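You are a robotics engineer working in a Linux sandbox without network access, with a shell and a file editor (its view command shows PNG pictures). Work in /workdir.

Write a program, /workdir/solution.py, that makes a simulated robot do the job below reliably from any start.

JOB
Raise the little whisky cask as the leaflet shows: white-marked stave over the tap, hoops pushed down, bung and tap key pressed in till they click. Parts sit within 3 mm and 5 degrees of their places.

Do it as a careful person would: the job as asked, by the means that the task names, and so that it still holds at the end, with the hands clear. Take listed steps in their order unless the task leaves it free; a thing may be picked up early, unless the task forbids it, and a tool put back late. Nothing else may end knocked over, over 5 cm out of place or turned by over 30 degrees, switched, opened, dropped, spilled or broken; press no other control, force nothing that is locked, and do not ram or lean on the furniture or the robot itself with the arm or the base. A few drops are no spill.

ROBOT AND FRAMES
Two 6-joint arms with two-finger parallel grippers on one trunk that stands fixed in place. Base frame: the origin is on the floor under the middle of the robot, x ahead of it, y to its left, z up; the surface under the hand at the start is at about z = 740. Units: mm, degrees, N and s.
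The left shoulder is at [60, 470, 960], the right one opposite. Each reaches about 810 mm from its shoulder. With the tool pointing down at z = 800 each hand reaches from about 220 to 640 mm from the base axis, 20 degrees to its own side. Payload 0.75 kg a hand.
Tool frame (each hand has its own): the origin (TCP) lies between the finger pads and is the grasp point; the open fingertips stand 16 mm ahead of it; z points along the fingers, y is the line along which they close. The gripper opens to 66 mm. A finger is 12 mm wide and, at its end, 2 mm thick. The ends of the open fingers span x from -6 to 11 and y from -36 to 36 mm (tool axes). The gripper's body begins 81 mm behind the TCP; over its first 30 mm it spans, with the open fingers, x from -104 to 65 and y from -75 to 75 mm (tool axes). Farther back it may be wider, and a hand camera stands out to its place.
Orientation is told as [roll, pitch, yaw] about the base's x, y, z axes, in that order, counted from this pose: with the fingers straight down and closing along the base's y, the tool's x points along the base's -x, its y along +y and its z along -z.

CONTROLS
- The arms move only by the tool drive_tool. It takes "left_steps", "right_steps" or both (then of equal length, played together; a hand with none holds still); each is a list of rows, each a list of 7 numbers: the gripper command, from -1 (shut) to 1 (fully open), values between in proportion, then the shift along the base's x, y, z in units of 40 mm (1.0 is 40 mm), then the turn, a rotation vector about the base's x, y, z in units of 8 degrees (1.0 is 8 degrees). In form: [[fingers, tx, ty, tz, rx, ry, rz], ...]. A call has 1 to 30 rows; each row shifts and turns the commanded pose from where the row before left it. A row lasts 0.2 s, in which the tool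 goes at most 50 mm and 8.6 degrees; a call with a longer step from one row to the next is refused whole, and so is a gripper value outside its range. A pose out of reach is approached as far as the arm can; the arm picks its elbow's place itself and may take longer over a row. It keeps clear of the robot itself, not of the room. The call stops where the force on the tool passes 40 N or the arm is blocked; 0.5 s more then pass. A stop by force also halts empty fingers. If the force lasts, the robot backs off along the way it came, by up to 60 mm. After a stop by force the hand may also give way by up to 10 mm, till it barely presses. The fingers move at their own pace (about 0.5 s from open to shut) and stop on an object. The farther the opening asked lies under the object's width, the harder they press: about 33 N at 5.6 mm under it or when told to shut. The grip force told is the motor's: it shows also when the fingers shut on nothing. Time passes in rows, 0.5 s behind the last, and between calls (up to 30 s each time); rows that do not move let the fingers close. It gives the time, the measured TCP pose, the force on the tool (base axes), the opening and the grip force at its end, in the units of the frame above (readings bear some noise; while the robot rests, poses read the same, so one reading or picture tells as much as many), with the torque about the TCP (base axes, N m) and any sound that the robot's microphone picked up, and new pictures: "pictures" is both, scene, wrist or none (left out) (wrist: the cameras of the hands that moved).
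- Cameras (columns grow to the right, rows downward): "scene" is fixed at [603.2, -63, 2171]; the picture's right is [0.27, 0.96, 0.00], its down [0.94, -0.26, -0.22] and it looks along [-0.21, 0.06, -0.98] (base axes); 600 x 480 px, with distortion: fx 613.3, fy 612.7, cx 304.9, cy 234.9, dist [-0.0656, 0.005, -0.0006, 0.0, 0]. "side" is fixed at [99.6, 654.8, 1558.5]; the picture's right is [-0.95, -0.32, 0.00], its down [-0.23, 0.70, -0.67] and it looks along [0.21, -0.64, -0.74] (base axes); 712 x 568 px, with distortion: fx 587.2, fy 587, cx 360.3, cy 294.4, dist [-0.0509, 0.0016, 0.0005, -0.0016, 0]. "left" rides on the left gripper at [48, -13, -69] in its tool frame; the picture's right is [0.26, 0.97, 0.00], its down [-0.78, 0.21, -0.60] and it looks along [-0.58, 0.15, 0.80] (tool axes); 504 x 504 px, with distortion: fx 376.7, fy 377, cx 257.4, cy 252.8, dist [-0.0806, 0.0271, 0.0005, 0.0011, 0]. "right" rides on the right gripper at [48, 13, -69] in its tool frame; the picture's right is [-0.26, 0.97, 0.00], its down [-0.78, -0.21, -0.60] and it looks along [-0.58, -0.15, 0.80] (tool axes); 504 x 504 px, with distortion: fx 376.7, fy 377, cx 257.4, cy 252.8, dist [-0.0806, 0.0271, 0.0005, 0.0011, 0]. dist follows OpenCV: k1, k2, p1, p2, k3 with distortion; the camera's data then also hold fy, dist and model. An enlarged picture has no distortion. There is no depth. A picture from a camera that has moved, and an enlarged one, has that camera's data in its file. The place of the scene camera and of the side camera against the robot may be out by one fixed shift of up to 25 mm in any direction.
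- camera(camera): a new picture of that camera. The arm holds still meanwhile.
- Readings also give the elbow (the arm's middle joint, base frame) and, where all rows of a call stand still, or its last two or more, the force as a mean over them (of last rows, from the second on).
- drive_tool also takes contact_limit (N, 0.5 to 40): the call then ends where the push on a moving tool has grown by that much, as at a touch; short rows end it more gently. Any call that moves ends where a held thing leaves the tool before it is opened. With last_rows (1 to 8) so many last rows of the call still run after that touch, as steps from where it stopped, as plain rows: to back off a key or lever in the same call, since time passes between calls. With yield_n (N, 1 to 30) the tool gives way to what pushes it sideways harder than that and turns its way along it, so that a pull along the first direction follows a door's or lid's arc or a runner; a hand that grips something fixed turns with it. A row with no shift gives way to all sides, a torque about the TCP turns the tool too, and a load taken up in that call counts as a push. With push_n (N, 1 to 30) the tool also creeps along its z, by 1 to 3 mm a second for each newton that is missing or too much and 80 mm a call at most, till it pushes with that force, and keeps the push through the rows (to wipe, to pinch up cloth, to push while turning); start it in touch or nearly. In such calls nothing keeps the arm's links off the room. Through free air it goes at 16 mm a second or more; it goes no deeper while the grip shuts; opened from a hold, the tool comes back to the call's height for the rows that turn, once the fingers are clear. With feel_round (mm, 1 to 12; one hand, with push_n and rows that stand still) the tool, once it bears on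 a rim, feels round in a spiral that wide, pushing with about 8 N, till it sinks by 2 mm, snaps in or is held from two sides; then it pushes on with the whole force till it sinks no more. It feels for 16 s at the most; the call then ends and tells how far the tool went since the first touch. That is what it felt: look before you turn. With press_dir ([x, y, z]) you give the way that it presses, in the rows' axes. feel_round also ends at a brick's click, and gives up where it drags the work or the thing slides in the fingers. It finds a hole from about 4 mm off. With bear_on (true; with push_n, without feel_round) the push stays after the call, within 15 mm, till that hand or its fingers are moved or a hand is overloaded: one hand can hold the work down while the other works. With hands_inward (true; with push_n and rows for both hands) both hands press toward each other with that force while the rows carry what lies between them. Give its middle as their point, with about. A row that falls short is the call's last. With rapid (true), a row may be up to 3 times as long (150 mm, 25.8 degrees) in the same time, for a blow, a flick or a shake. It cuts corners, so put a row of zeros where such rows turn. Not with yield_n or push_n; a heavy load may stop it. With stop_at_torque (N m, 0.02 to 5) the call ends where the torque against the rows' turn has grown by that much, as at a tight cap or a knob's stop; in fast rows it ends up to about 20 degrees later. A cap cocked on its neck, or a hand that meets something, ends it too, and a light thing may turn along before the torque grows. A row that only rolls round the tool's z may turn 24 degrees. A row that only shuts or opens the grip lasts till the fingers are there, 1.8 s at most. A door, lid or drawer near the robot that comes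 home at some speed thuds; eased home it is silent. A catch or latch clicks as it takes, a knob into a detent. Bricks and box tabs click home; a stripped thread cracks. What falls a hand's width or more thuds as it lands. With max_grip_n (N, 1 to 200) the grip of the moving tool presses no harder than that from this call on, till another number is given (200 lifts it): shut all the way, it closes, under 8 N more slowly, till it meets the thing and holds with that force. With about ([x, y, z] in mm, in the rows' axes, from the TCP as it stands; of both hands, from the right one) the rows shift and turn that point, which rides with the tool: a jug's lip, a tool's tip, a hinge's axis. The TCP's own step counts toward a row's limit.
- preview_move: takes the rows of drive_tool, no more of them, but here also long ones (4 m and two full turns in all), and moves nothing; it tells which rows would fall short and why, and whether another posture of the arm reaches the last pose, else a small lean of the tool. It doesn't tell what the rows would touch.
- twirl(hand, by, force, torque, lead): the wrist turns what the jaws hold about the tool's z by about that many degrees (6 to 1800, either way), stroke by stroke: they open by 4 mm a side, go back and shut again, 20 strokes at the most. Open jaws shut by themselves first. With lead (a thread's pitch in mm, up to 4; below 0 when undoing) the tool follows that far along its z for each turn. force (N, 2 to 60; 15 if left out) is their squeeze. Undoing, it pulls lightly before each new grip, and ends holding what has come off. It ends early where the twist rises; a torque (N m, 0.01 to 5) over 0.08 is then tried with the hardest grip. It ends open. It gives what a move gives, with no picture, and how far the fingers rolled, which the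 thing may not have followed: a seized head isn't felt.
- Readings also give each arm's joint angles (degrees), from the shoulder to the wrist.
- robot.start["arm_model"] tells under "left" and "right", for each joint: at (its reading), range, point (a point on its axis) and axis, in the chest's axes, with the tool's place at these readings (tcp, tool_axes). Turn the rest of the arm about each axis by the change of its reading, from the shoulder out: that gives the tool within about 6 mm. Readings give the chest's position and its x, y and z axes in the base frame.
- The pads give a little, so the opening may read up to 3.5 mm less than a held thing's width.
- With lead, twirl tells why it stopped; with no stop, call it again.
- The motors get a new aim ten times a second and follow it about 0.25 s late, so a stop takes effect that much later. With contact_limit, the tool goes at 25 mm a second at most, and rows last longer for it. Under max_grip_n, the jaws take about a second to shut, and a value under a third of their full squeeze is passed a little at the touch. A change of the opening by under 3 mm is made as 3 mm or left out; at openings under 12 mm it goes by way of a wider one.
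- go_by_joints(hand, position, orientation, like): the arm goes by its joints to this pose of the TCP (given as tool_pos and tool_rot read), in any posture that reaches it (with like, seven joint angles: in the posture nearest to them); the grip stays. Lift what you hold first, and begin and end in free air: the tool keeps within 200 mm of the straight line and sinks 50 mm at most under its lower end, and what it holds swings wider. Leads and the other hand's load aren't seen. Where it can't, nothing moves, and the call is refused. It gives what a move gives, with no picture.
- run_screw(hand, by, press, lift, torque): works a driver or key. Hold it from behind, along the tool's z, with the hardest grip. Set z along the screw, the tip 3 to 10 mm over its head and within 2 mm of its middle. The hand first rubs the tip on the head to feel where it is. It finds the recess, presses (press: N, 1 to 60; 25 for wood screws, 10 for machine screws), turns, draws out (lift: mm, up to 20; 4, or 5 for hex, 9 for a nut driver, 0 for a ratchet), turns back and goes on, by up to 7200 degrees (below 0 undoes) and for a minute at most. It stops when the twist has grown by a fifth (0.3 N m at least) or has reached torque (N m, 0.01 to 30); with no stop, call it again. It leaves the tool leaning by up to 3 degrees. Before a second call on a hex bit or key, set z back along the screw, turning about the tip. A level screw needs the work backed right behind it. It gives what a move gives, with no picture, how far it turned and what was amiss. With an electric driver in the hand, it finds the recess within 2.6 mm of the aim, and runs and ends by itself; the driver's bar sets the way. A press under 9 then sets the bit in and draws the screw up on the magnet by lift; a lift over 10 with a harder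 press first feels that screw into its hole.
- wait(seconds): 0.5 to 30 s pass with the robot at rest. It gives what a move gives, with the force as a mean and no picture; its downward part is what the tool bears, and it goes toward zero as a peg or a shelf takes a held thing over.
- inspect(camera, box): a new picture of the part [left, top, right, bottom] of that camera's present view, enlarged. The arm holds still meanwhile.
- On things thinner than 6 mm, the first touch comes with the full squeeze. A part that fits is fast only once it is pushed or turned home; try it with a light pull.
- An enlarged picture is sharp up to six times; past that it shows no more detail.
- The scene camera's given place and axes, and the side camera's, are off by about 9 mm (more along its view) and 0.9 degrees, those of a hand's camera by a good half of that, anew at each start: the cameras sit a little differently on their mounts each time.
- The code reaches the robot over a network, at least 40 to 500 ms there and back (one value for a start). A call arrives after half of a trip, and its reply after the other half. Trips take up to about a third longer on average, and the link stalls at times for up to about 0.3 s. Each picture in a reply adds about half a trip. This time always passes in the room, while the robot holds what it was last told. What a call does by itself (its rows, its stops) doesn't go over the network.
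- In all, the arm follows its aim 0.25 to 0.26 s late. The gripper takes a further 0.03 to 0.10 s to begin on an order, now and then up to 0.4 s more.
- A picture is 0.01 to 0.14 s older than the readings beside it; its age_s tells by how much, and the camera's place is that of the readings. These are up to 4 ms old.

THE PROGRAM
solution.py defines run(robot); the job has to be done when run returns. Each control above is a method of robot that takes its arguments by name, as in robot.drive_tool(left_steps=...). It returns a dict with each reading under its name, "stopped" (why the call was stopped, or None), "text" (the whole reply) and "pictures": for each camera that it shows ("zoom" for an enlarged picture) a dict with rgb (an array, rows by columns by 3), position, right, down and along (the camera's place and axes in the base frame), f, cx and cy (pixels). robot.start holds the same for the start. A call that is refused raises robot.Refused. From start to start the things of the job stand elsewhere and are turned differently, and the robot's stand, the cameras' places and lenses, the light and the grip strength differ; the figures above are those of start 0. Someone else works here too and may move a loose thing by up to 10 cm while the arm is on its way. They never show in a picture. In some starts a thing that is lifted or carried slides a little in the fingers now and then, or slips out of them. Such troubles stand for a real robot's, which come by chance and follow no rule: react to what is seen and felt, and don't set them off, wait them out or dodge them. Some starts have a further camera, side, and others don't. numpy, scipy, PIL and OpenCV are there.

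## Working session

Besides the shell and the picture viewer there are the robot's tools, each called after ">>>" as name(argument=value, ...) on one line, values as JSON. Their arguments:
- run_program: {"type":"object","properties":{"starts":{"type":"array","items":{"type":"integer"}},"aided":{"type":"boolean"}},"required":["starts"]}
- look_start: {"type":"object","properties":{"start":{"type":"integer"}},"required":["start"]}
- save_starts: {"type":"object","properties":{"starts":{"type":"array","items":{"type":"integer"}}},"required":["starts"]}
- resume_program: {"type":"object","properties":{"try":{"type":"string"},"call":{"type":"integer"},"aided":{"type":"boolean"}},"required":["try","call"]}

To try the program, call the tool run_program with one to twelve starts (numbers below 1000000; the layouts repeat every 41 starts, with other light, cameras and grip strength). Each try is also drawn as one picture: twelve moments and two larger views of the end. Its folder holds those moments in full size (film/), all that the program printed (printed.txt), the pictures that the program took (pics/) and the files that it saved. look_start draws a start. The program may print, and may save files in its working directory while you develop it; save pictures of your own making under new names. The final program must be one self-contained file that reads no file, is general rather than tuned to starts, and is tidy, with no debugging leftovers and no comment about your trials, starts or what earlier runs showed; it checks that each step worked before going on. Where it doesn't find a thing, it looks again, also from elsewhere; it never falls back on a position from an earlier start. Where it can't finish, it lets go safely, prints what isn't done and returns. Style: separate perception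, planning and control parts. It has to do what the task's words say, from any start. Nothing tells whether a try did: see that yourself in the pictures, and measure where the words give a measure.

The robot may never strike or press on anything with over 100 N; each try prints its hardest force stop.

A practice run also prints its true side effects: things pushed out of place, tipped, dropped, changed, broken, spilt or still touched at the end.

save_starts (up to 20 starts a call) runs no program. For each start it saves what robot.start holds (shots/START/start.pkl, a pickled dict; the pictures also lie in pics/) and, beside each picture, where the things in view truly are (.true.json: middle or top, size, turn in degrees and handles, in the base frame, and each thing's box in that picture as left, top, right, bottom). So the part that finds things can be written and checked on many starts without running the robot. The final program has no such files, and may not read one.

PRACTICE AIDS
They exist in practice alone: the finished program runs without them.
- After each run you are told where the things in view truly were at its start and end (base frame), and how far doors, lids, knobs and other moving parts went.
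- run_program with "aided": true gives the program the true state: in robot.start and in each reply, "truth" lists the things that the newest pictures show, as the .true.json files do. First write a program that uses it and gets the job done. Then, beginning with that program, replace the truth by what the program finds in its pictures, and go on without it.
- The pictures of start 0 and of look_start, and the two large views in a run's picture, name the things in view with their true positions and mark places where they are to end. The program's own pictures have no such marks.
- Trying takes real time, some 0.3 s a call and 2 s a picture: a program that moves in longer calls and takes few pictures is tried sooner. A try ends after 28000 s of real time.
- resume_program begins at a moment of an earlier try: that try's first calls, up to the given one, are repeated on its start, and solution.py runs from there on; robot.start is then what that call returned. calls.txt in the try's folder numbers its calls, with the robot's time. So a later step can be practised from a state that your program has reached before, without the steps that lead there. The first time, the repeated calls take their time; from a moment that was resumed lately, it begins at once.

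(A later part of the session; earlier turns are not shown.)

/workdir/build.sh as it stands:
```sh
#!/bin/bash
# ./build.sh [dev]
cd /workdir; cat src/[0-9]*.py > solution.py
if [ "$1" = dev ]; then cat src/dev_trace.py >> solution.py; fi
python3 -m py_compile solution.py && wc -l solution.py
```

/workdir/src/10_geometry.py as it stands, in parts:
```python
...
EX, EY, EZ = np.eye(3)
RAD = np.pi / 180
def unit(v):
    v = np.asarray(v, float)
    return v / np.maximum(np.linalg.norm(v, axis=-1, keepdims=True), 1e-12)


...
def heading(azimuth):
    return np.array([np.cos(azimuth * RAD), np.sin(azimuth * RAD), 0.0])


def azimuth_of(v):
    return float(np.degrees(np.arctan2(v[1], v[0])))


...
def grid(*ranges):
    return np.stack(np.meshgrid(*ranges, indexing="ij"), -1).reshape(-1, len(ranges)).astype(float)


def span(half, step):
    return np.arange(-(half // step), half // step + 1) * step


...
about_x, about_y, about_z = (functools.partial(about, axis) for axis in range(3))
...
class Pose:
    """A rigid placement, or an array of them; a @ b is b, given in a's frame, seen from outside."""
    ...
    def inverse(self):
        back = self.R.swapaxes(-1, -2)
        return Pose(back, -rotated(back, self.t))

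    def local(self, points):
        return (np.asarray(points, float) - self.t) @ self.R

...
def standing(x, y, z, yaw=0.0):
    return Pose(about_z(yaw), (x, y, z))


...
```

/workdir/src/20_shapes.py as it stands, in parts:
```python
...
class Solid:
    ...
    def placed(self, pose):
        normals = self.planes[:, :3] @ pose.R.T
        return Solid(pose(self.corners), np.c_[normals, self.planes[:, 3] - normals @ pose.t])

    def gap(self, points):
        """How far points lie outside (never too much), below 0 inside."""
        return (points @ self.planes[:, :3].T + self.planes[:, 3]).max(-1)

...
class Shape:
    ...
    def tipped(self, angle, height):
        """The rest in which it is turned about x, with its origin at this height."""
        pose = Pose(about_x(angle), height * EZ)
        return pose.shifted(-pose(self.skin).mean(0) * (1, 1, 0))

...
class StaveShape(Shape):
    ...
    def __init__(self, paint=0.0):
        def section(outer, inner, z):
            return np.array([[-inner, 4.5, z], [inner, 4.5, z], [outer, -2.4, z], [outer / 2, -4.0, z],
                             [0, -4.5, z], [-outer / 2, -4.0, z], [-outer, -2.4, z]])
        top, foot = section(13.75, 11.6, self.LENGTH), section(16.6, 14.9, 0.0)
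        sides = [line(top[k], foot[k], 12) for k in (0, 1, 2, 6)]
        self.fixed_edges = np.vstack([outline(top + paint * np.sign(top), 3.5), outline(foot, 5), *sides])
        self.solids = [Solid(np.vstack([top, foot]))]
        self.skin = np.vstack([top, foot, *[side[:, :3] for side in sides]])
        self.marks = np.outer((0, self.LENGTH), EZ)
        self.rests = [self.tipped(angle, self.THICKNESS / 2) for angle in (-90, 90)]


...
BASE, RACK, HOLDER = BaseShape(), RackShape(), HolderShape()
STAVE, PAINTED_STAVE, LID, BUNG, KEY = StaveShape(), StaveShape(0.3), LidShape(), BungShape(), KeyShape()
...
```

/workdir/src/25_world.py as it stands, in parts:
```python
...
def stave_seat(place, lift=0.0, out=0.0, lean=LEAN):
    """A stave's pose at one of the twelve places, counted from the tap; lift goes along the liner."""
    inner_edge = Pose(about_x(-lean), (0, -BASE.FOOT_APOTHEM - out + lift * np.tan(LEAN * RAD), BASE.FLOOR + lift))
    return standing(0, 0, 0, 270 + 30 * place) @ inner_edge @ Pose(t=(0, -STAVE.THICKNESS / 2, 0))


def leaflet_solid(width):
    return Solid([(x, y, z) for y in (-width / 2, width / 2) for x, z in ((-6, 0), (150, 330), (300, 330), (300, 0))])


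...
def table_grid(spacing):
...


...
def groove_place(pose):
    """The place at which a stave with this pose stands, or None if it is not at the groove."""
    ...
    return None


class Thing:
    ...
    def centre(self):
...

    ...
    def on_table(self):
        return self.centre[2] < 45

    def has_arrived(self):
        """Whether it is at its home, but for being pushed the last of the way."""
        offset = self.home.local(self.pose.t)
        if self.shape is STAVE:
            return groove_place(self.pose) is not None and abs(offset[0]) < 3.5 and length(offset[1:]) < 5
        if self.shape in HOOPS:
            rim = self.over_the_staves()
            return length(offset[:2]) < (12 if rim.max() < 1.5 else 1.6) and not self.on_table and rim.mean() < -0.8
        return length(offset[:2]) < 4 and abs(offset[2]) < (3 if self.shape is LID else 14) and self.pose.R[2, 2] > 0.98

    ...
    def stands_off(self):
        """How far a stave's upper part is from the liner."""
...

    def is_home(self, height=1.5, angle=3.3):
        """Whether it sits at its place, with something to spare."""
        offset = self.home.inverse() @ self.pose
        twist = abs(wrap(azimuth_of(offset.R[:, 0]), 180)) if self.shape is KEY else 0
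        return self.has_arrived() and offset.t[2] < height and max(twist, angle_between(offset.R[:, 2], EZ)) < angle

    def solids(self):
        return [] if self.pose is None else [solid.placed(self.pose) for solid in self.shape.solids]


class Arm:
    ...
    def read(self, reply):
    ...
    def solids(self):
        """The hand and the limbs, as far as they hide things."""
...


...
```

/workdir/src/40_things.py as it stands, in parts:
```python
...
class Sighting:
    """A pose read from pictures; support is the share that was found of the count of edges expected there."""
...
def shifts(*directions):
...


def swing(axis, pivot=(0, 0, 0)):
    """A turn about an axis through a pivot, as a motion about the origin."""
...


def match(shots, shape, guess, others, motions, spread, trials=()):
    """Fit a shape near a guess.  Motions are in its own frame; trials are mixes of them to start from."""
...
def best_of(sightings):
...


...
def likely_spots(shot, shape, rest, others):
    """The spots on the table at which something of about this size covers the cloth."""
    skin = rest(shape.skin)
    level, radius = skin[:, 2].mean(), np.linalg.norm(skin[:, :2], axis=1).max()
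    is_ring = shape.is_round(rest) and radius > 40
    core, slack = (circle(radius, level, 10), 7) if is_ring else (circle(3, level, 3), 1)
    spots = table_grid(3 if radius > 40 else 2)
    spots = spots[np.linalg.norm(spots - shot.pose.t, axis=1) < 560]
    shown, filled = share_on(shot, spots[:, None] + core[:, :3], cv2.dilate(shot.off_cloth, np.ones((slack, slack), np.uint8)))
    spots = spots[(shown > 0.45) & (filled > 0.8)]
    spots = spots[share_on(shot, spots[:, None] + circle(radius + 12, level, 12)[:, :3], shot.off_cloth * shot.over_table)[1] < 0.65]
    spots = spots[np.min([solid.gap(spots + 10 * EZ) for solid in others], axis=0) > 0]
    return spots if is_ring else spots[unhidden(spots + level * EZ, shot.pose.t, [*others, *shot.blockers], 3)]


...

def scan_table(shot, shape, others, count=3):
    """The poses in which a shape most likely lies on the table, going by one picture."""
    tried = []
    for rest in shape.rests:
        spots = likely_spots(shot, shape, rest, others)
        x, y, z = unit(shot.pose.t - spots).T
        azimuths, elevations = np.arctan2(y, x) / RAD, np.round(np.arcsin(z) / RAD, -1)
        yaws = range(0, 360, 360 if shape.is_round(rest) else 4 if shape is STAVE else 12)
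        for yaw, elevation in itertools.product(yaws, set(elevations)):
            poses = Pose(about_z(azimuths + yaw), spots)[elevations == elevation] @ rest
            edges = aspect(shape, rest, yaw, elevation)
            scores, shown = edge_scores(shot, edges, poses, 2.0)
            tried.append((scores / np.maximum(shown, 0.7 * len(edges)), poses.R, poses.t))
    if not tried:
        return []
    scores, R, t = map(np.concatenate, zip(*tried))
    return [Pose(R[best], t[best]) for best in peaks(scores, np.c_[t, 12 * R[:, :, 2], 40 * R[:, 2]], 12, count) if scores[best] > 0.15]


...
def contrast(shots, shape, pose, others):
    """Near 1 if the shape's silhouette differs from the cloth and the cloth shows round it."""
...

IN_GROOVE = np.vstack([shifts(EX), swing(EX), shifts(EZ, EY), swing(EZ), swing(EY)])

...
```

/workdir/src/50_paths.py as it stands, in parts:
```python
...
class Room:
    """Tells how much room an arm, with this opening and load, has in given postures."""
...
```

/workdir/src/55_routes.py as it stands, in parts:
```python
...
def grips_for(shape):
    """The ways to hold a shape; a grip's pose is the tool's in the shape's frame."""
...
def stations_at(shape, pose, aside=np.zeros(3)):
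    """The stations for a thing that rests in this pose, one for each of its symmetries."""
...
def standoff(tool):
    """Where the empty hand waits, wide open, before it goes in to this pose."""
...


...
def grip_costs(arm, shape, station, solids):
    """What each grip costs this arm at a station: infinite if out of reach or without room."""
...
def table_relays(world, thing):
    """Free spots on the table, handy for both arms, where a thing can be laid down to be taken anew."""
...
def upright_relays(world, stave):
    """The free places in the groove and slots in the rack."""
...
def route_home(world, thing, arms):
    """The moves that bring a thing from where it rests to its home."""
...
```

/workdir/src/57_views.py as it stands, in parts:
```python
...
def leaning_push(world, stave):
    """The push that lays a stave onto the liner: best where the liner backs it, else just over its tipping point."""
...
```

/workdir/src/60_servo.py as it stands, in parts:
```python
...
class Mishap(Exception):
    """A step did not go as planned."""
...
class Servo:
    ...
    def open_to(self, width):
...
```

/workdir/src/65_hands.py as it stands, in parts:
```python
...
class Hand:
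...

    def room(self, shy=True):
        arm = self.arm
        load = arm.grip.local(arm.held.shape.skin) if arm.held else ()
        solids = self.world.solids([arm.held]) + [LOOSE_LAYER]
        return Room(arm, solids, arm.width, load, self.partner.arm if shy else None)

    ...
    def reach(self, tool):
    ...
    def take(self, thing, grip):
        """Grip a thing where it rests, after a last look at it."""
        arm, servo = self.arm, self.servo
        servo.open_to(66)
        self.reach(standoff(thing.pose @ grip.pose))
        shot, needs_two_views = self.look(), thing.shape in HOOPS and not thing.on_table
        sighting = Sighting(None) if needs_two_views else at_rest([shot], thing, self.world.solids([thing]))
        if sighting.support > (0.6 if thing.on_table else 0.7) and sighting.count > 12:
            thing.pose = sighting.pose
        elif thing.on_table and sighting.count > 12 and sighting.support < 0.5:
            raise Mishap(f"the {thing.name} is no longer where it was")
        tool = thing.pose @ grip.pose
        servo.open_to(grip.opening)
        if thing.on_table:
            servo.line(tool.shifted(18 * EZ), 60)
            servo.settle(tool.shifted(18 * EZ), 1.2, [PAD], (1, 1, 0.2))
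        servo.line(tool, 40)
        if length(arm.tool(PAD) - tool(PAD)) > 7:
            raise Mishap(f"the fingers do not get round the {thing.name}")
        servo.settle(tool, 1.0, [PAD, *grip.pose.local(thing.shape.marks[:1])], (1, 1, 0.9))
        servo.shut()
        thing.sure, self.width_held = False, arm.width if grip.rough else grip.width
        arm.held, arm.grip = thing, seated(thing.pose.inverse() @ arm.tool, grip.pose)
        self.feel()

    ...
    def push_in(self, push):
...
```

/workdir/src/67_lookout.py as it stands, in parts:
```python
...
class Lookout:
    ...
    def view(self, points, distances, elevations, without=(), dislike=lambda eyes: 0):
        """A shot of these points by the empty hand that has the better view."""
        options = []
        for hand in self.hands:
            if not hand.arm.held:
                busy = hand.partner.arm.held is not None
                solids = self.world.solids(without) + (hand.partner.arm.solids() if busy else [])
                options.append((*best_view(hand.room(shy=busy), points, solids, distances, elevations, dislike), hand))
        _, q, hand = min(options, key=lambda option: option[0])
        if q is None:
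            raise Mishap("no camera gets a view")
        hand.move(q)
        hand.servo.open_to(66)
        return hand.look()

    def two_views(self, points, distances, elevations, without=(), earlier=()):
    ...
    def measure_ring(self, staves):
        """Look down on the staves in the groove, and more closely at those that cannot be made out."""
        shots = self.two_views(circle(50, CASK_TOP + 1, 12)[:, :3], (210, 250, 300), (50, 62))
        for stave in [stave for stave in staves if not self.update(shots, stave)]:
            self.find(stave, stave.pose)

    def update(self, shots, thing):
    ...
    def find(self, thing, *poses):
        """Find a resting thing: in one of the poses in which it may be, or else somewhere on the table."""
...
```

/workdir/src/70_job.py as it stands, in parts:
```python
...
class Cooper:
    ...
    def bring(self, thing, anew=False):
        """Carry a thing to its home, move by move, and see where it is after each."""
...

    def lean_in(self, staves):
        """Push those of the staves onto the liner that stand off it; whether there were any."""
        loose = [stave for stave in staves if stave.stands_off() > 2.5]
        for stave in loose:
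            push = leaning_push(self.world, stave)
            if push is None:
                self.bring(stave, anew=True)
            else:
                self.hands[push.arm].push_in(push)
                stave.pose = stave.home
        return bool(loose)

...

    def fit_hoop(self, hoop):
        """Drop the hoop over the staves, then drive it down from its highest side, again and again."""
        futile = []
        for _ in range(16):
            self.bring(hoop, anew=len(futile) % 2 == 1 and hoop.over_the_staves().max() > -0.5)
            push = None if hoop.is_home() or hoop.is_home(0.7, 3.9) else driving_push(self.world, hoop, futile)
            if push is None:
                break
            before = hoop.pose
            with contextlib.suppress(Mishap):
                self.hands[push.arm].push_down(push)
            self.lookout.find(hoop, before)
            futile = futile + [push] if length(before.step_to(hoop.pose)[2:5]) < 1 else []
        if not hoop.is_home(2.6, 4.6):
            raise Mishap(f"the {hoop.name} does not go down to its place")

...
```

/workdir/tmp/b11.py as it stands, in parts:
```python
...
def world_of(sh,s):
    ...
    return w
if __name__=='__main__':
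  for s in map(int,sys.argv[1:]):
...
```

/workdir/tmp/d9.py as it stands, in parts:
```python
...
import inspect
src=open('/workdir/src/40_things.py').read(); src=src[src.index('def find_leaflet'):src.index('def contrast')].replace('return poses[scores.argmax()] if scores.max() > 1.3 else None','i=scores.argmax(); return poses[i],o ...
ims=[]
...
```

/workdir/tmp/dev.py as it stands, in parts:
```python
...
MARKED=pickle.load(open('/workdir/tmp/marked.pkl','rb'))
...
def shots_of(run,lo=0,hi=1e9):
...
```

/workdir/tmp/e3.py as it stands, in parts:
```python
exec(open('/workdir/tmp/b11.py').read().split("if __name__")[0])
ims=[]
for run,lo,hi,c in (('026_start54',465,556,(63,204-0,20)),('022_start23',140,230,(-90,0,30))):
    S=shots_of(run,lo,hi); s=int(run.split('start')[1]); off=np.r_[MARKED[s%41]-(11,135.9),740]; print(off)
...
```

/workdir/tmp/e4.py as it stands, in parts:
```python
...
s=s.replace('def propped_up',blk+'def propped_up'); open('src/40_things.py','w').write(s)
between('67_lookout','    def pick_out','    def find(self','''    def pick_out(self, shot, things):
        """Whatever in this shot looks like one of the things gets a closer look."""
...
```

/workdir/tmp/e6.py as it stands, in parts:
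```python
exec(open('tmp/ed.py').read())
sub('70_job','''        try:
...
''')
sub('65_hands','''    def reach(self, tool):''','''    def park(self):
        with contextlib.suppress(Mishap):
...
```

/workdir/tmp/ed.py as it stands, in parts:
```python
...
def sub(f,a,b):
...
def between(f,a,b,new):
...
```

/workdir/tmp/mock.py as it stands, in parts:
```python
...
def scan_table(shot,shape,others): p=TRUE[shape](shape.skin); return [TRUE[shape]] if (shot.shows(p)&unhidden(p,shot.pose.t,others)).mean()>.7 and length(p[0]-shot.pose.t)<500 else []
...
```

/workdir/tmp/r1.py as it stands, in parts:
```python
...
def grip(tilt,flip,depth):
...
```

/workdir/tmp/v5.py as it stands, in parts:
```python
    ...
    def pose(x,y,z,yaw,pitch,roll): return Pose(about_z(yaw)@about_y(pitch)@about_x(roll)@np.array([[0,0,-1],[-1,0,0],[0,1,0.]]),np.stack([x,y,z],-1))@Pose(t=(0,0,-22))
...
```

```bash
cd /workdir && cat > tmp/p1.py <<'E'
exec(open('tmp/ed.py').read())
sub('65_hands','''        servo.open_to(66)
        self.reach(standoff(thing.pose @ grip.pose))
''','''        self.reach(standoff(thing.pose @ grip.pose))
        servo.open_to(66)
''')
sub('65_hands','''    def room(self, shy=True):
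        arm = self.arm''','''    def room(self, shy=True, width=None):
        arm = self.arm''')
sub('65_hands','return Room(arm, solids, arm.width, load,','return Room(arm, solids, width or arm.width, load,')
sub('67_lookout','hand.room(shy=busy)','hand.room(shy=busy, width=66)')
sub('67_lookout','''        for stave in [stave for stave in staves if not self.update(shots, stave)]:
            self.find(stave, stave.pose)
''','''        for stave in [stave for stave in staves if stave.pose and not self.update(shots, stave)]:
            self.find(stave, stave.pose)
''')
sub('25_world','''        offset = self.home.local(self.pose.t)
        if self.shape is STAVE:''','''        if self.pose is None:
            return False
        offset = self.home.local(self.pose.t)
        if self.shape is STAVE:''')
sub('25_world','''        """Whether it sits at its place, with something to spare."""
        offset = self.home.inverse() @ self.pose
''','''        """Whether it sits at its place, with something to spare."""
        if not self.has_arrived():
            return False
        if self.shape is STAVE:
            return self.stands_off() < 2.5
        offset = self.home.inverse() @ self.pose
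''')
sub('25_world','return self.has_arrived() and offset.t[2] < height','return offset.t[2] < height')
sub('25_world','return self.centre[2] < 45','return self.centre[2] < 58')
between('70_job','    def lean_in(self, staves):','    def fit_hoop(','''    def put_right(self, stave):
        """Look from two sides at a stave that seems amiss; if it is, set it anew or push it onto the liner."""
        self.lookout.find(stave, stave.pose or stave.home)
        self.bring(stave)
        if stave.is_home():
            return
        push = leaning_push(self.world, stave)
        if push is None:
            self.bring(stave, anew=True)
        else:
            self.hands[push.arm].push_in(push)
            self.lookout.find(stave, stave.home)

    def raise_staves(self):
        raised = []
        for stave, place in self.order:
            stave.home = stave_seat(place)
            self.bring(stave)
            raised.append(stave)
            for other in raised:
                if not other.is_home():
                    with contextlib.suppress(Mishap):
                        self.put_right(other)

    def close_ring(self):
        staves = self.world.staves
        for _ in range(4):
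            self.lookout.measure_ring(staves)
            amiss = [stave for stave in staves if not stave.is_home()]
            if not amiss:
                return
            for stave in amiss:
                self.put_right(stave)
        raise Mishap("not all staves lean on the liner")

''')
E
cat tmp/ed.py; python3 tmp/p1.py; sed -n 82,125p src/70_job.py; grep -n "def edge_scores" -A22 src/30_pictures.py; grep -n "def tipped" -B12 -A8 src/20_shapes.py; grep -n "def peaks" -A12 src/*.py | cut -d- -f3-
```

```text
import glob as _g
def _f(f): return (_g.glob(f'/workdir/src/{f}*.py') or ['/workdir/'+f])[0]
def sub(f,a,b):
    f=_f(f); s=open(f).read(); assert s.count(a)==1,(f,a,s.count(a)); open(f,'w').write(s.replace(a,b))
def between(f,a,b,new):
    f=_f(f); s=open(f).read(); assert s.count(a)==1,(f,a,s.count(a)); i=s.index(a); j=s.index(b,i+1) if b else len(s); open(f,'w').write(s[:i]+new+s[j:])
            move = moves[0]
            try:
                self.transfer(thing, move)
            except Mishap as mishap:
                print("Trying again:", mishap)
                self.lookout.find(thing, move.start.pose, move.end.pose)
            else:
                if thing.shape is not STAVE or not self.look_after_stave(self.hands[move.arm], thing):
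                    self.lookout.find(thing, move.end.pose, move.start.pose)
        raise Mishap(f"the {thing.name} did not get to its place")

    def look_after_stave(self, hand, stave):
        """See how a stave and its neighbours stand once it is let go; False if it does not show."""
        shots = [hand.look()]
        for other in self.world.staves:
            if other is not stave and other.pose and length(other.pose.t - stave.pose.t) < 45:
                self.lookout.update(shots, other)
        return self.lookout.update(shots, stave)

    def put_right(self, stave):
        """Look from two sides at a stave that seems amiss; if it is, set it anew or push it onto the liner."""
        self.lookout.find(stave, stave.pose or stave.home)
        self.bring(stave)
        if stave.is_home():
            return
        push = leaning_push(self.world, stave)
        if push is None:
            self.bring(stave, anew=True)
        else:
            self.hands[push.arm].push_in(push)
            self.lookout.find(stave, stave.home)

    def raise_staves(self):
        raised = []
        for stave, place in self.order:
            stave.home = stave_seat(place)
            self.bring(stave)
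            raised.append(stave)
            for other in raised:
                if not other.is_home():
                    with contextlib.suppress(Mishap):
                        self.put_right(other)

    def close_ring(self):
195:def edge_scores(shot, edges, poses, blur):
196-    """For many poses of these edges: how well they lie along the picture's, and how many are in view."""
197-    if not len(edges):
198-        return np.zeros((2, len(poses.t)))
199-    scores, counts = [], []
200-    for first in range(0, len(poses.t), 2000):
201-        seen = shot.pose.inverse() @ poses[first:first + 2000]
202-        local = seen(edges[:, :3]).astype(np.float32)
203-        ways = (edges[:, 3:] @ seen.R.swapaxes(-1, -2)).astype(np.float32)
204-        along = unit(ways[..., :2] * local[..., 2:] - local[..., :2] * ways[..., 2:])
205-        pixels = shot.image_of(local)
206-        inside = (pixels > 2).all(-1) & (pixels < shot.size - 3).all(-1) & (shot.sample(shot.free, pixels) > 0)
207-        scores.append(-((shot.sample(shot.grain(blur), pixels) * doubled(along)).sum(-1) * inside).sum(-1))
208-        counts.append(inside.sum(-1))
209-    return np.concatenate(scores), np.concatenate(counts)
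210-
211-
212-def peaks(scores, features, apart, count):
213-    """The indices of the best scores whose features lie well apart."""
214-    scores, best = scores.copy(), []
215-    for _ in range(count):
216-        best.append(int(scores.argmax()))
217-        scores[np.linalg.norm(features - features[best[-1]], axis=1) < apart] = -1e9
85-    """Edges to look for, solids that hide edges and stand in the way, and points on the skin.
86-
87-    A loose thing also has its rests: the poses in which it lies on the table, with its middle
88-    over the origin.  It looks the same after a turn by period.  Its marks are the points that
89-    have to be in the right place when it is put somewhere.
90-    """
91-    fixed_edges = np.zeros((0, 6))
92-    solids, rests, period, marks = (), (Pose(),), 360, np.zeros((1, 3))
93-
94-    def edges(self, eye):
95-        return self.fixed_edges
96-
97:    def tipped(self, angle, height):
98-        """The rest in which it is turned about x, with its origin at this height."""
99-        pose = Pose(about_x(angle), height * EZ)
100-        return pose.shifted(-pose(self.skin).mean(0) * (1, 1, 0))
101-
102-    def is_round(self, pose):
103-        """Whether in this pose it is the same from all sides."""
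104-        return self.period < 180 and abs(pose.R[2, 2]) > 0.99
105-
src/30_pictures.py:212:def peaks(scores, features, apart, count):
    """The indices of the best scores whose features lie well apart."""
    scores, best = scores.copy(), []
    for _ in range(count):
        best.append(int(scores.argmax()))
        scores[np.linalg.norm(features - features[best[-1]], axis=1) < apart] = -1e9
    return best


def best_shifts(shot, edges, reach, blur, count, variants=((0, 1.0),)):
    """Slide the edges' image over the picture, also turned and scaled: the best (score, pixels)."""
    pixels, normals = shot.edge_normals(edges)
    middle, pad = pixels.mean(0), 3 * reach
```

```bash
cd /workdir && cat > tmp/p2.py <<'E'
exec(open('tmp/ed.py').read())
sub('20_shapes','''        self.rests = [self.tipped(angle, self.THICKNESS / 2) for angle in (-90, 90)]
''','''        self.rests = [self.tipped(angle, self.THICKNESS / 2) for angle in (-90, 90)]
''')
sub('40_things','''def scan_table(shot, shape, others, count=3):''','''def scan_table(shot, shape, others, rests=None, count=3):''')
sub('40_things','    for rest in shape.rests:\n','    for rest in rests or shape.rests:\n')
sub('40_things','''[1] < 0.65]
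    spots = spots[np.min([solid.gap(spots + 10 * EZ) for solid in others], axis=0) > 0]''','''[1] < crowded]
    spots = spots[np.min([solid.gap(spots + max(level, 10) * EZ) for solid in others], axis=0) > 0]''')
sub('40_things','''    spots = table_grid(3 if radius > 40 else 2)
''','''    spots, crowded = table_grid(3 if radius > 40 else 2), 0.85 if shape is STAVE else 0.65
''')
sub('40_things','''IN_GROOVE = ''','''STAVE_PROPS = [STAVE.tipped(-90, RACK.TOP + STAVE.THICKNESS / 2)]
STAVE_PROPS += [STAVE.tipped(side * slope - 90, 4 + (side < 0) * STAVE.LENGTH * np.sin(slope * RAD))
                for slope in (12, 24, 36) for side in (-1, 1)]


def propped_stave(shots, guess, others):
    """A stave that has fallen onto something, about where the first shot shows the guess; either end or face may be up."""
    middle = STAVE.skin.mean(0)

    def fit(pose, depth, slope):
        ray = unit(pose.local(shots[0].pose.t) - middle)
        motions = np.vstack([shifts(ray), swing(EX, middle), swing(EZ), swing(EY, middle), shifts(EX, EZ)])
        trials = grid(span(depth, 2), span(slope, 2), span(30, 10), span(3, 1), span(2, 1))
        return match(shots, STAVE, pose, others, motions, (8, 5, 10, 3, 3, 3), trials)

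    found = fit(guess, 16, 10) if len(shots) > 1 else fit(guess, 0, 4)
    found = best_of(fit(found.pose @ Pose(R, middle - R @ middle), 2, 2) for R in (np.eye(3), about_x(180), about_y(180), about_z(180)))
    return Sighting(found.pose, found.support, found.count, contrast(shots, STAVE, found.pose, others))


IN_GROOVE = ''')
E
python3 tmp/p2.py; cat > tmp/e4.py <<'E'
exec(open('/workdir/tmp/b11.py').read().split("if __name__")[0])
def desc(p): return f"mid {p(70*EZ).round(0)} ax {p.R[:,2].round(2)} face {p.R[:,1].round(2)}"
ims=[]
for run,ns,k in (('026_start54',[499,487,521,481,483],8),('022_start23',[175,228,224,179],None)):
    s=int(run.split('start')[1]); S={x.n:x for x in shots_of(run,min(ns),max(ns))}; ns=[n for n in ns if n in S]
    for i,n in enumerate(ns):
        sh=S[n]; w=world_of(sh,s); others=w.solids(); t0=time.time()
        g=scan_table(sh,STAVE,others,STAVE_PROPS); t1=time.time()
        f=[propped_stave([sh],x,others) for x in g]; b=best_of(f); t2=time.time()
        if b.pose is None: print(n,'none'); continue
        b2=propped_stave([sh,S[ns[(i+1)%3]]],b.pose,others)
        print(n,'%.1f %.1f %.1f'%(t1-t0,t2-t1,time.time()-t2),[(round(x.support,2),x.count,round(x.contrast,2)) for x in f].__repr__().replace('np.float64',''),desc(b.pose),'\n     2v %.2f %d %.2f'%(b2.support,b2.count,b2.contrast),desc(b2.pose))
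E
timeout 550 python3 tmp/e4.py
```

```text
499 9.5 0.4 0.9 [(0.71, 45, (0.0)), (0.42, 31, (-0.1)), (0.72, 29, (0.0))] mid [121.  47.  22.] ax [-0.11  0.97 -0.19] face [-0.39 -0.22 -0.89] 
     2v 0.58 74 -0.01 mid [124.  44.   6.] ax [-0.15  0.99 -0.03] face [-0.16 -0.06 -0.99]
487 6.8 0.4 0.7 [(0.65, 34, (0.0)), (0.74, 42, (-0.03)), (0.82, 39, 0.0)] mid [201. 140.  49.] ax [-0.79 -0.29  0.53] face [-0.55 -0.02 -0.83] 
     2v 0.82 33 0.00 mid [211. 137.  43.] ax [-0.79 -0.32  0.53] face [-0.55 -0.04 -0.84]
521 17.2 0.5 0.8 [(0.53, 40, (0.33)), (0.52, 27, (0.33)), (0.62, 32, (0.3))] mid [-107.  271.   45.] ax [-0.78  0.23 -0.58] face [-0.58  0.08  0.81] 
     2v 0.54 35 0.25 mid [-107.  267.   45.] ax [ 0.76 -0.29  0.57] face [-0.6   0.02  0.8 ]
481 5.5 0.5 1.1 [(0.73, 45, 0.0), (0.73, 44, 0.0), (0.24, 17, (0.0))] mid [-196.  -69.   46.] ax [-0.29 -0.74 -0.6 ] face [-0.01  0.63 -0.77] 
     2v 0.73 44 0.00 mid [-196.  -68.   45.] ax [0.33 0.74 0.59] face [-0.09  0.64 -0.76]
483 4.8 0.5 1.1 [(0.5, 6, (0.0)), (0.5, 6, (0.0)), (0.77, 35, 0.0)] mid [ 59. 135.  36.] ax [-0.2   0.89  0.41] face [-0.08  0.4  -0.91] 
     2v 0.42 102 0.35 mid [ 55. 131.  31.] ax [-0.2   0.86  0.46] face [ 0.35  0.51 -0.79]
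175 10.9 0.4 0.8 [(0.73, 22, (0.08)), (0.79, 19, (0.21)), (0.58, 48, (0.24))] mid [-125.  187.   43.] ax [-0.14 -0.81  0.57] face [0.09 0.57 0.82] 
     2v 0.71 28 0.39 mid [-124.  189.   43.] ax [ 0.14  0.81 -0.57] face [-0.04 -0.57 -0.82]
228 10.4 0.4 1.1 [(0.76, 55, (0.81)), (0.95, 20, (0.88)), (0.9, 21, (0.93))] mid [  97. -184.   45.] ax [-0.62  0.51  0.59] face [-0.47  0.36 -0.8 ] 
     2v 0.76 54 0.88 mid [  98. -184.   44.] ax [-0.62  0.51  0.59] face [-0.48  0.35 -0.8 ]
224 11.0 0.5 1.1 [(0.78, 59, (0.66)), (0.68, 60, (0.63)), (0.7, 46, (0.59))] mid [-134.  270.   45.] ax [ 0.13 -0.82  0.57] face [ 0.25 -0.52 -0.81] 
     2v 0.68 74 0.54 mid [-135.  268.   46.] ax [ 0.13 -0.82  0.57] face [ 0.26 -0.52 -0.81]
179 13.5 0.5 1.0 [(0.74, 58, (0.28)), (0.72, 58, (0.3)), (0.66, 58, (0.27))] mid [  77. -182.   45.] ax [-0.55  0.59  0.59] face [-0.37  0.46 -0.81] 
     2v 0.48 90 0.04 mid [  78. -181.   45.] ax [ 0.53 -0.61 -0.58] face [-0.39  0.43 -0.81]
```

```bash
cd /workdir && cp old/src_ctx10/40_things.py old/src_ctx10/20_shapes.py src/ && sed -i 's/return self.centre\[2\] < 58/return self.centre[2] < 45/' src/25_world.py && ./build.sh dev && (timeout 500 python3 tmp/mock.py -r 13 7 2>&1 | tail -8 | cut -c1-200) && sed -n 450,453p runs/026_start54/calls.txt
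```

```text
2715 solution.py
13 sim 1371 cpu 51 staves 14 lar:r11 med:r11 sma:l11 lid:l20 bun:r20 bun:r20 tap:r38 tap:l15
7 sim 1384 cpu 51 staves 14 lar:r11 med:r11 sma:l11 lid:l20 bun:r20 bun:r20 tap:r38 tap:l15
450 867.4 s drive_tool
451 867.5 s camera
452 869.0 s wait
453 871.3 s drive_tool
```

>>> resume_program(try="026_start54", call=452)

```text
start 54: the program ran to its end; ended at 1157 s after 125 calls; force stops 0; side effects: none; picture: runs/027_start54/film.png
truly, at the start (base frame, mm): marked tap stave middle [511.0, 231.0, 815.0], turned 0.0 degrees; oak stave middle [575.0, 416.0, 815.0], turned 0.0 degrees; oak stave middle [575.0, 379.0, 815.0], turned 0.0 degrees; oak stave middle [575.0, 342.0, 815.0], turned 0.0 degrees; oak stave middle [575.0, 305.0, 815.0], turned 0.0 degrees; oak stave middle [575.0, 268.0, 815.0], turned 0.0 degrees; oak stave middle [575.0, 231.0, 815.0], turned 0.0 degrees; oak stave middle [511.0, 416.0, 815.0], turned 0.0 degrees; oak stave middle [511.0, 379.0, 815.0], turned 0.0 degrees; oak stave middle [511.0, 342.0, 815.0], turned 0.0 degrees; oak stave middle [511.0, 305.0, 815.0], turned 0.0 degrees; oak stave middle [511.0, 268.0, 815.0], turned 0.0 degrees; large hoop middle [383.0, -77.0, 747.0], turned 88.0 degrees; medium hoop middle [628.0, -108.0, 747.0], turned 154.0 degrees; small hoop middle [393.0, 391.0, 747.0], turned 84.0 degrees; cask lid middle [385.0, 240.0, 757.0], turned 85.0 degrees
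truly, at the end (base frame, mm): marked tap stave middle [444.0, 94.0, 872.0], turned -90.0 degrees; oak stave middle [451.0, 122.0, 872.0], turned -120.0 degrees; oak stave middle [500.0, 151.0, 872.0], turned 180.0 degrees; oak stave middle [500.0, 40.0, 872.0], turned 0.0 degrees; oak stave middle [625.0, 141.0, 744.0], turned -171.0 degrees; oak stave middle [473.0, 47.0, 872.0], turned -30.0 degrees; oak stave middle [452.0, 67.0, 872.0], turned -60.0 degrees; oak stave middle [472.0, 143.0, 872.0], turned -150.0 degrees; oak stave middle [563.0, 204.0, 764.0], turned -160.0 degrees; oak stave middle [528.0, 46.0, 872.0], turned 29.0 degrees; oak stave middle [548.0, 66.0, 872.0], turned 59.0 degrees; oak stave middle [528.0, 143.0, 872.0], turned 150.0 degrees; large hoop middle [383.0, -77.0, 747.0], turned 88.0 degrees; medium hoop middle [628.0, -108.0, 747.0], turned 154.0 degrees; small hoop middle [393.0, 391.0, 747.0], turned 84.0 degrees; cask lid middle [385.0, 240.0, 757.0], turned 85.0 degrees
Stopped, as the stave is out of reach. Not done: closing the ring, fitting the large hoop, fitting the medium hoop, fitting the small hoop, pressing in the lid, pressing in the bung, pressing in the tap key.
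calls 125 sim 1157.1 real 217
```

```bash
cd /workdir && cat tmp/mock.py | cut -c1-240 | head -70; cat > tmp/e5.py <<'E'
exec(open('/workdir/tmp/b11.py').read().split("if __name__")[0])
rng=np.random.default_rng(0)
for run in ('026_start54','026_start56','026_start57'):
    s=int(run.split('start')[1]); n=[int(l.split()[0]) for l in open(f'runs/{run}/log.txt') if 'before closing' in l][0]
    sh=shots_of(run,n,n+3)[0]; w=world_of(sh,s); w.leaflet=leaflet_solid(455).placed(standing(240,0,0)); print(run,MARKED[s%41])
    for k in range(7):
        t=w.staves[rng.integers(12)]; old=t.pose; t.home=stave_seat(groove_place(old))
        for _ in range(200):
            a=azimuth_of(old.t)+rng.normal()*25; p=standing(*(heading(a)*rng.uniform(110,200)),a+rng.normal()*50+rng.choice([90,270]))@STAVE.rests[rng.integers(2)]
            if min(x.gap(p(STAVE.skin)).min() for x in w.solids([t]))>1: break
        t.pose=p; t0=time.time(); m=route_home(w,t,w.arms); print('  ',groove_place(t.home),t.centre.round(0),p.R[:,2].round(1),[(x.arm.hand,groove_place(x.end.pose),x.end.pose.t.round(0).tolist()) for x in m],'%.0fs'%(time.time()-t0)); t.pose=old
E
timeout 550 python3 tmp/e5.py
```

```text
# kinematic mock: no pictures, perfect calibration
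import os,sys; os.makedirs('/tmp/mock',exist_ok=True); os.chdir('/tmp/mock')
exec(open('/workdir/tmp/dev.py').read())
class Mock:
    class Refused(Exception): pass
    def __init__(s,n):
        s.start=start_of(n); s.r=dict(s.start,stopped=None,text=''); s.ch={h:Chain(h,s.start) for h in HANDS}
        s.cmd={h:pose_from_reading(s.start[h+'_tool_pos'],s.start[h+'_tool_rot']) for h in HANDS}; s.t=0; s.grip=9
    def out(s,h):
        p=s.cmd[h]; q=s.ch[h].solve(p); assert np.isfinite(q).all(),'unreachable command'
        sv=s.servos[h]; q=q+sv.sag(q); old=s.ch[h].joints_of(s.r[h+'_joint angles']); q=np.clip(old,q-sv.friction(q),q+sv.friction(q)); p=s.ch[h].tool(q)
        s.r=dict(s.r); s.r.update({h+'_tool_pos':p.t.tolist(),h+'_tool_rot':angles_of(p).tolist(),h+'_joint angles':np.insert(q*s.ch[h].signs,2,0).tolist(),'time_s':s.t}); return s.r
    def go_by_joints(s,hand,position,orientation,like): s.cmd[hand]=pose_from_reading(position,orientation); s.t+=1; return s.out(hand)
    def drive_tool(s,**k):
        for h in HANDS:
            for row in k.get(h+'_steps',()):
                st=np.array(row[1:])*ROW_UNITS; assert length(st[:3])<50 and length(st[3:])<8.6 and abs(row[0])<=1
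                s.cmd[h]=s.cmd[h].moved(st); s.t+=.2; s.out(h); s.r[h+'_gripper_width']=max(33*(row[0]+1),s.grip-1,0)
        s.t+=.8; return s.r
    def camera(s,camera): s.t+=.4; return s.r
def true_things(n):
    T={}
    for f in glob.glob(f'/workdir/shots/{n%41}/**/*.true.json',recursive=True):
        d=json.load(open(f))
        for t in (d if isinstance(d,list) else d.get('things',[])): T[t['name']]=np.array(t['centre'])[:2]-MARKED[n%41]+(11,135.9)
    return T
def mock_job(n):
    robot=Mock(n); job=Cooper(robot); robot.servos={a.hand:h.servo for a,h in job.hands.items()}; w=job.world
    for a in w.arms: a.stand=standing(*(MARKED[n%41]-(11,135.9)),TABLE).inverse()
    T=true_things(n); TRUE.clear(); rng=np.random.default_rng(n); sol=list(FIXTURE_SOLIDS)
    for th,nm,d in zip(w.hoops+[w.lid],('large hoop','medium hoop','small hoop','cask lid'),((-90,-175),(130,-190),(-105,305),(-110,145))):
        TRUE[th.shape]=standing(*T.get(nm,d),0); sol+=[x.placed(TRUE[th.shape]) for x in th.shape.solids]+[drum(66,0,14).placed(TRUE[th.shape])]
    for th in (w.bung,w.key):
        for _ in range(999):
            p=standing(rng.uniform(-142,200),rng.uniform(-340,60),0,rng.uniform(0,360))@th.shape.rests[n%2 if th is w.bung else 0]
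            if min(x.gap(p(th.shape.skin)).min() for x in sol)>12 and cdist([p.t[:2]],w.shoulders()[:,:2]).min()<600: break
        TRUE[th.shape]=p; sol+=[x.placed(p) for x in th.shape.solids]
    TRUE['leaflet']=standing(230,0,0)
    if '-r' in sys.argv:
        ps,lf=pickle.load(open('/workdir/tmp/real.pkl','rb'))[n%41]; TRUE['leaflet']=Pose(*lf)
        for th,p in zip(w.loose,ps): TRUE[th.shape]=Pose(*p)
    return robot,job
TRUE={}; LOG=[]
find_bench=lambda *a: Pose()
find_leaflet=lambda *a: TRUE['leaflet']
def _sight(self,shot):
    if len(self.calibration.sightings)<14: self.calibration.see_bench(shot.pose,np.diag([10,10,10,500,500,500.]))
    return True
Hand.sight=_sight
at_rest=lambda shots,thing,others: Sighting(getattr(thing,'true',thing.pose),1,100)
in_the_fingers=lambda shots,arm,others: (LOG.append('!1view') if len(shots)<2 else 0, Sighting(arm.held.pose,1,100))[1]
whiteness=lambda shots,stave: 0.8 if length(stave.pose.t)<140 else 0.4
def scan_table(shot,shape,others): p=TRUE[shape](shape.skin); return [TRUE[shape]] if (shot.shows(p)&unhidden(p,shot.pose.t,others)).mean()>.7 and length(p[0]-shot.pose.t)<500 else []
on_the_table=lambda shots,shape,guess,others,doubt: Sighting(guess,float(guess is TRUE[shape]),100)
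_take=Hand.take
def take(self,thing,grip):
    self.servo.robot.grip=grip.width
    if thing.shape is not STAVE: LOG.append(f'{thing.name[:3]}:{self.arm.hand[0]}{angle_between((thing.pose@grip.pose).R[:,2],-EZ):.0f}'+'R'*grip.rough)
    else: LOG.append('s')
    g=self.arm.plate_gap(self.arm.joints_for(thing.pose@grip.pose))
    if g<2: LOG.append(f'!gap{g:.0f}')
    _take(self,thing,grip)
Hand.take=take
_push=Hand.push_down
def push_down(self,p):
    self.servo.robot.grip=0; LOG.append(f'p{self.arm.hand[0]}{azimuth_of(p.outward):.0f}/{angle_between(p.tool.R[:,2],-EZ):.0f}'); _push(self,p)
    h=[h for h in self.world.hoops if h.has_arrived()][-1]; d=min(p.depth,18)*np.random.uniform(.8,1.2)
    h.true=h.pose.moved(np.r_[0,0,-.37*d,np.cross(EZ,p.outward)*.63*d/60/RAD])
Hand.push_down=push_down
_let=Hand.let_go
026_start54 [511 231]
   10 [-154.   72.    4.] [ 1.  -0.1  0. ] [] 0s
   3 [  17. -171.    4.] [-0.1 -1.   0. ] [] 0s
   4 [152. -67.   4.] [0.4 0.9 0. ] [] 0s
   9 [161.  95.   4.] [0.7 0.7 0. ] [] 0s
   0 [-181.  -33.    5.] [ 1.  -0.1  0. ] [] 0s
   9 [-49. 164.   4.] [0.2 1.  0. ] [] 0s
   3 [   5. -181.    5.] [ 0.3 -1.   0. ] [] 0s
026_start56 [461 180]
   6 [163.  23.   4.] [0.4 0.9 0. ] [] 0s
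   1 [-162. -117.    4.] [-0.6 -0.8  0. ] [] 0s
   1 [-172.   17.    5.] [-1.   0.1  0. ] [] 0s
   3 [  45. -119.    5.] [-0.7 -0.7  0. ] [] 0s
   1 [-124.  -89.    5.] [-0.9  0.3  0. ] [] 0s
   4 [  94. -144.    5.] [-0.2  1.   0. ] [] 0s
   7 [118.  73.   4.] [ 0.9 -0.4  0. ] [] 0s
026_start57 [461 230]
   4 [  64. -179.    4.] [ 0.4 -0.9  0. ] [] 0s
   4 [  49. -150.    5.] [ 0.9 -0.4  0. ] [] 0s
   9 [141. 128.   4.] [-0.3 -1.   0. ] [] 0s
   2 [  16. -174.    4.] [-0.4  0.9  0. ] [] 0s
   3 [  66. -179.    5.] [0.9 0.5 0. ] [] 0s
   4 [118. -65.   5.] [-1.  -0.2  0. ] [] 0s
   9 [127. 129.   5.] [-0.2 -1.   0. ] [] 0s
```

```bash
cd /workdir && cat > tmp/e6.py <<'E'
exec(open('/workdir/tmp/b11.py').read().split("if __name__")[0])
run='026_start56'
s=int(run.split('start')[1]); n=[int(l.split()[0]) for l in open(f'runs/{run}/log.txt') if 'before closing' in l][0]
sh=shots_of(run,n,n+3)[0]; w=world_of(sh,s); w.leaflet=leaflet_solid(455).placed(standing(240,0,0))
t=[t for t in w.staves if groove_place(t.pose)==3][0]; t.home=stave_seat(3)
t.pose=standing(20,-130,0,90)@STAVE.rests[0]; sol=w.solids([t])
for arm in w.arms:
    print(arm.hand,'start',grip_costs(arm,STAVE,stations_at(STAVE,t.pose)[0],sol)[-12:])
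    for r in upright_relays(w,t): print('   ',r[0].pose.t.round(0),grip_costs(arm,STAVE,r[0],sol)[-12:])
print([g.pose.R[:,2].round(2).tolist() for g in grips_for(STAVE)[-12:]])
E
timeout 550 python3 tmp/e6.py; grep -n "def hand_solids" -B3 -A42 src/20_shapes.py
```

```text
left start [inf inf inf inf inf inf inf inf inf inf inf inf]
    [ -0. -61.  63.] [inf inf inf inf inf inf inf inf inf inf inf inf]
    [ 11. 136.   5.] [ inf  inf  inf  inf  inf  inf  inf  inf  inf  inf 1.63 1.63]
    [ 75. 136.   5.] [ inf  inf  inf  inf  inf  inf  inf  inf  inf  inf 1.63 1.63]
    [ 11. 173.   5.] [ inf  inf  inf  inf  inf  inf  inf  inf  inf  inf 1.63 1.63]
    [ 75. 173.   5.] [ inf  inf  inf  inf  inf  inf  inf  inf  inf  inf 1.63 1.63]
    [ 11. 210.   5.] [ inf  inf  inf  inf  inf  inf  inf  inf  inf  inf 1.63  inf]
    [ 75. 210.   5.] [ inf  inf  inf  inf  inf  inf  inf  inf  inf  inf 1.63  inf]
    [ 11. 247.   5.] [ inf 1.69  inf  inf  inf  inf  inf  inf  inf  inf 1.63  inf]
    [ 75. 247.   5.] [2.18 2.1   inf  inf  inf  inf  inf  inf  inf  inf 1.63  inf]
    [ 11. 284.   5.] [1.65 1.64  inf  inf  inf  inf  inf  inf  inf  inf  inf  inf]
    [ 75. 284.   5.] [1.76 1.75  inf  inf  inf  inf  inf  inf  inf  inf  inf  inf]
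    [ 11. 321.   5.] [1.63 1.63  inf  inf  inf  inf  inf  inf  inf  inf  inf  inf]
    [ 75. 321.   5.] [1.66 1.65  inf  inf  inf  inf  inf  inf  inf  inf  inf  inf]
right start [inf inf inf inf inf inf inf inf inf inf inf inf]
    [ -0. -61.  63.] [inf inf inf inf inf inf inf inf inf inf inf inf]
    [ 11. 136.   5.] [inf inf inf inf inf inf inf inf inf inf inf inf]
    [ 75. 136.   5.] [inf inf inf inf inf inf inf inf inf inf inf inf]
    [ 11. 173.   5.] [inf inf inf inf inf inf inf inf inf inf inf inf]
    [ 75. 173.   5.] [inf inf inf inf inf inf inf inf inf inf inf inf]
    [ 11. 210.   5.] [inf inf inf inf inf inf inf inf inf inf inf inf]
    [ 75. 210.   5.] [inf inf inf inf inf inf inf inf inf inf inf inf]
    [ 11. 247.   5.] [inf inf inf inf inf inf inf inf inf inf inf inf]
    [ 75. 247.   5.] [inf inf inf inf inf inf inf inf inf inf inf inf]
    [ 11. 284.   5.] [inf inf inf inf inf inf inf inf inf inf inf inf]
    [ 75. 284.   5.] [inf inf inf inf inf inf inf inf inf inf inf inf]
    [ 11. 321.   5.] [inf inf inf inf inf inf inf inf inf inf inf inf]
    [ 75. 321.   5.] [inf inf inf inf inf inf inf inf inf inf inf inf]
[[0.0, 0.77, -0.64], [0.0, 0.77, -0.64], [0.0, 1.0, 0.0], [0.0, 1.0, 0.0], [0.0, 0.77, 0.64], [0.0, 0.77, 0.64], [0.0, -0.77, 0.64], [0.0, -0.77, 0.64], [0.0, -1.0, 0.0], [0.0, -1.0, 0.0], [0.0, -0.77, -0.64], [0.0, -0.77, -0.64]]
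267-
268-
269-@functools.cache
270:def hand_solids(width):
271-    return finger_solids(width) + [block(-32, 32, -78, 78, -120, -78), block(-106, 0, -25, 25, -140, -88),
272-                                   block(30, 72, -28, 28, -95, -55), drum(38, -215, -115, sides=10)]
273-
274-
275-@functools.cache
276-def hand_balls(width):
277-    """Balls (x, y, z, radius) in the tool's frame that stand for fingers, rail, cameras and motor."""
278-    balls = [(x, y, -98, 22) for x in (-12, 12) for y in range(-56, 57, 28)]
279-    balls += [(-45, 0, -125, 24), (-80, 0, -135, 28), (0, 0, -135, 36), (0, 0, -170, 36)]
280-    for side in (-1, 1):
281-        balls += [(-90, 10 * side, -122, 22), (-68, 8 * side, -110, 21), (50, 12 * side, -82, 16.5)]
282-        for back in (0, 0.07, 0.15, 0.23, 0.32, 0.42, 0.53, 0.66, 0.82, 1):
283-            xs, outwards = (8 + 9.6 * back, 3.2 - 3.8 * back, -1.7 - 17.2 * back), (4.7 * back, 2 + 20.3 * back)
284-            balls += [(*finger_point(x, d, 16.4 - 47.4 * back, side, width), 0) for x in xs for d in outwards]
285-        balls += [(*finger_point(x, d, z, side, width), 16) for x, d, z in ((-8, 18, -46), (10, 18, -46), (-14, 24, -68), (12, 24, -68))]
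286-    return np.array(balls, float)
287-
288-
289-BASE, RACK, HOLDER = BaseShape(), RackShape(), HolderShape()
290-STAVE, PAINTED_STAVE, LID, BUNG, KEY = StaveShape(), StaveShape(0.3), LidShape(), BungShape(), KeyShape()
291-HOOPS = [HoopShape(radius) for radius in (64.0, 60.45, 57.05)]
292-
293-
```

```bash
cd /workdir && sed -i '/^for arm in w.arms/,$d' tmp/e6.py && cat >> tmp/e6.py <<'E'
for th in w.loose: th.pose=None
for yaw in (0,90,180,270):
  t.pose=standing(0,-190,0,yaw)@STAVE.rests[0]; sol=w.solids([t]); arm=w.arms[1]; st=stations_at(STAVE,t.pose)[0]
  print(t.pose.R[:,2],grip_costs(arm,STAVE,st,sol)[-12:],grip_costs(w.arms[0],STAVE,st,sol)[-12:],len(route_home(w,t,w.arms)))
E
timeout 550 python3 tmp/e6.py
```

```text
[0. 1. 0.] [ inf  inf 1.56  inf 1.64 1.64  inf  inf  inf  inf  inf  inf] [inf inf inf inf inf inf inf inf inf inf inf inf] 3
[-1.  0.  0.] [1.63 1.63 1.5  1.5   inf  inf  inf  inf  inf  inf  inf  inf] [inf inf inf inf inf inf inf inf inf inf inf inf] 3
[-0. -1.  0.] [1.63 1.63 1.5  1.5   inf  inf  inf  inf  inf  inf  inf  inf] [inf inf inf inf inf inf inf inf inf inf inf inf] 3
[ 1. -0.  0.] [ inf  inf 1.58 1.59 1.64 1.64  inf  inf  inf  inf  inf  inf] [inf inf inf inf inf inf inf inf inf inf inf inf] 3
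```

```bash
cd /workdir && python3 - <<'E'
s=open('tmp/e5.py').read()
s=s.replace("'%.0fs'%(time.time()-t0))","'%.0fs'%(time.time()-t0),'rel',sorted({tuple(r[0].pose(70*EZ)[:2].round(-1).astype(int).tolist()) for r in table_relays(w,t)[::12]}),[np.flatnonzero(np.isfinite(grip_costs(a,STAVE,stations_at(STAVE,p)[0],w.solids([t]))[-12:])).tolist() for a in w.arms])")
open('tmp/e5.py','w').write(s)
E
timeout 550 python3 tmp/e5.py | cut -c1-190
```

```text
026_start54 [511 231]
   10 [-154.   72.    4.] [ 1.  -0.1  0. ] [] 0s rel [] [[], []]
   3 [  17. -171.    4.] [-0.1 -1.   0. ] [] 0s rel [] [[], []]
   4 [152. -67.   4.] [0.4 0.9 0. ] [] 0s rel [] [[], []]
   9 [161.  95.   4.] [0.7 0.7 0. ] [] 0s rel [] [[], []]
   0 [-181.  -33.    5.] [ 1.  -0.1  0. ] [] 0s rel [] [[6], []]
   9 [-49. 164.   4.] [0.2 1.  0. ] [] 0s rel [] [[], []]
   3 [   5. -181.    5.] [ 0.3 -1.   0. ] [] 0s rel [] [[], []]
026_start56 [461 180]
   6 [163.  23.   4.] [0.4 0.9 0. ] [] 0s rel [] [[], []]
   1 [-162. -117.    4.] [-0.6 -0.8  0. ] [] 0s rel [] [[5], [2]]
   1 [-172.   17.    5.] [-1.   0.1  0. ] [] 0s rel [] [[8], [8]]
   3 [  45. -119.    5.] [-0.7 -0.7  0. ] [] 0s rel [] [[], [9]]
   1 [-124.  -89.    5.] [-0.9  0.3  0. ] [] 0s rel [] [[8, 9], [8, 9]]
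   4 [  94. -144.    5.] [-0.2  1.   0. ] [] 0s rel [] [[], []]
   7 [118.  73.   4.] [ 0.9 -0.4  0. ] [] 0s rel [] [[], []]
026_start57 [461 230]
   4 [  64. -179.    4.] [ 0.4 -0.9  0. ] [] 0s rel [] [[], [0, 1, 2, 3]]
   4 [  49. -150.    5.] [ 0.9 -0.4  0. ] [] 0s rel [] [[], []]
   9 [141. 128.   4.] [-0.3 -1.   0. ] [] 0s rel [] [[], []]
   2 [  16. -174.    4.] [-0.4  0.9  0. ] [] 0s rel [] [[], [5]]
   3 [  66. -179.    5.] [0.9 0.5 0. ] [] 0s rel [] [[], [6, 7]]
   4 [118. -65.   5.] [-1.  -0.2  0. ] [] 0s rel [] [[], []]
   9 [127. 129.   5.] [-0.2 -1.   0. ] [] 0s rel [] [[6], []]
```

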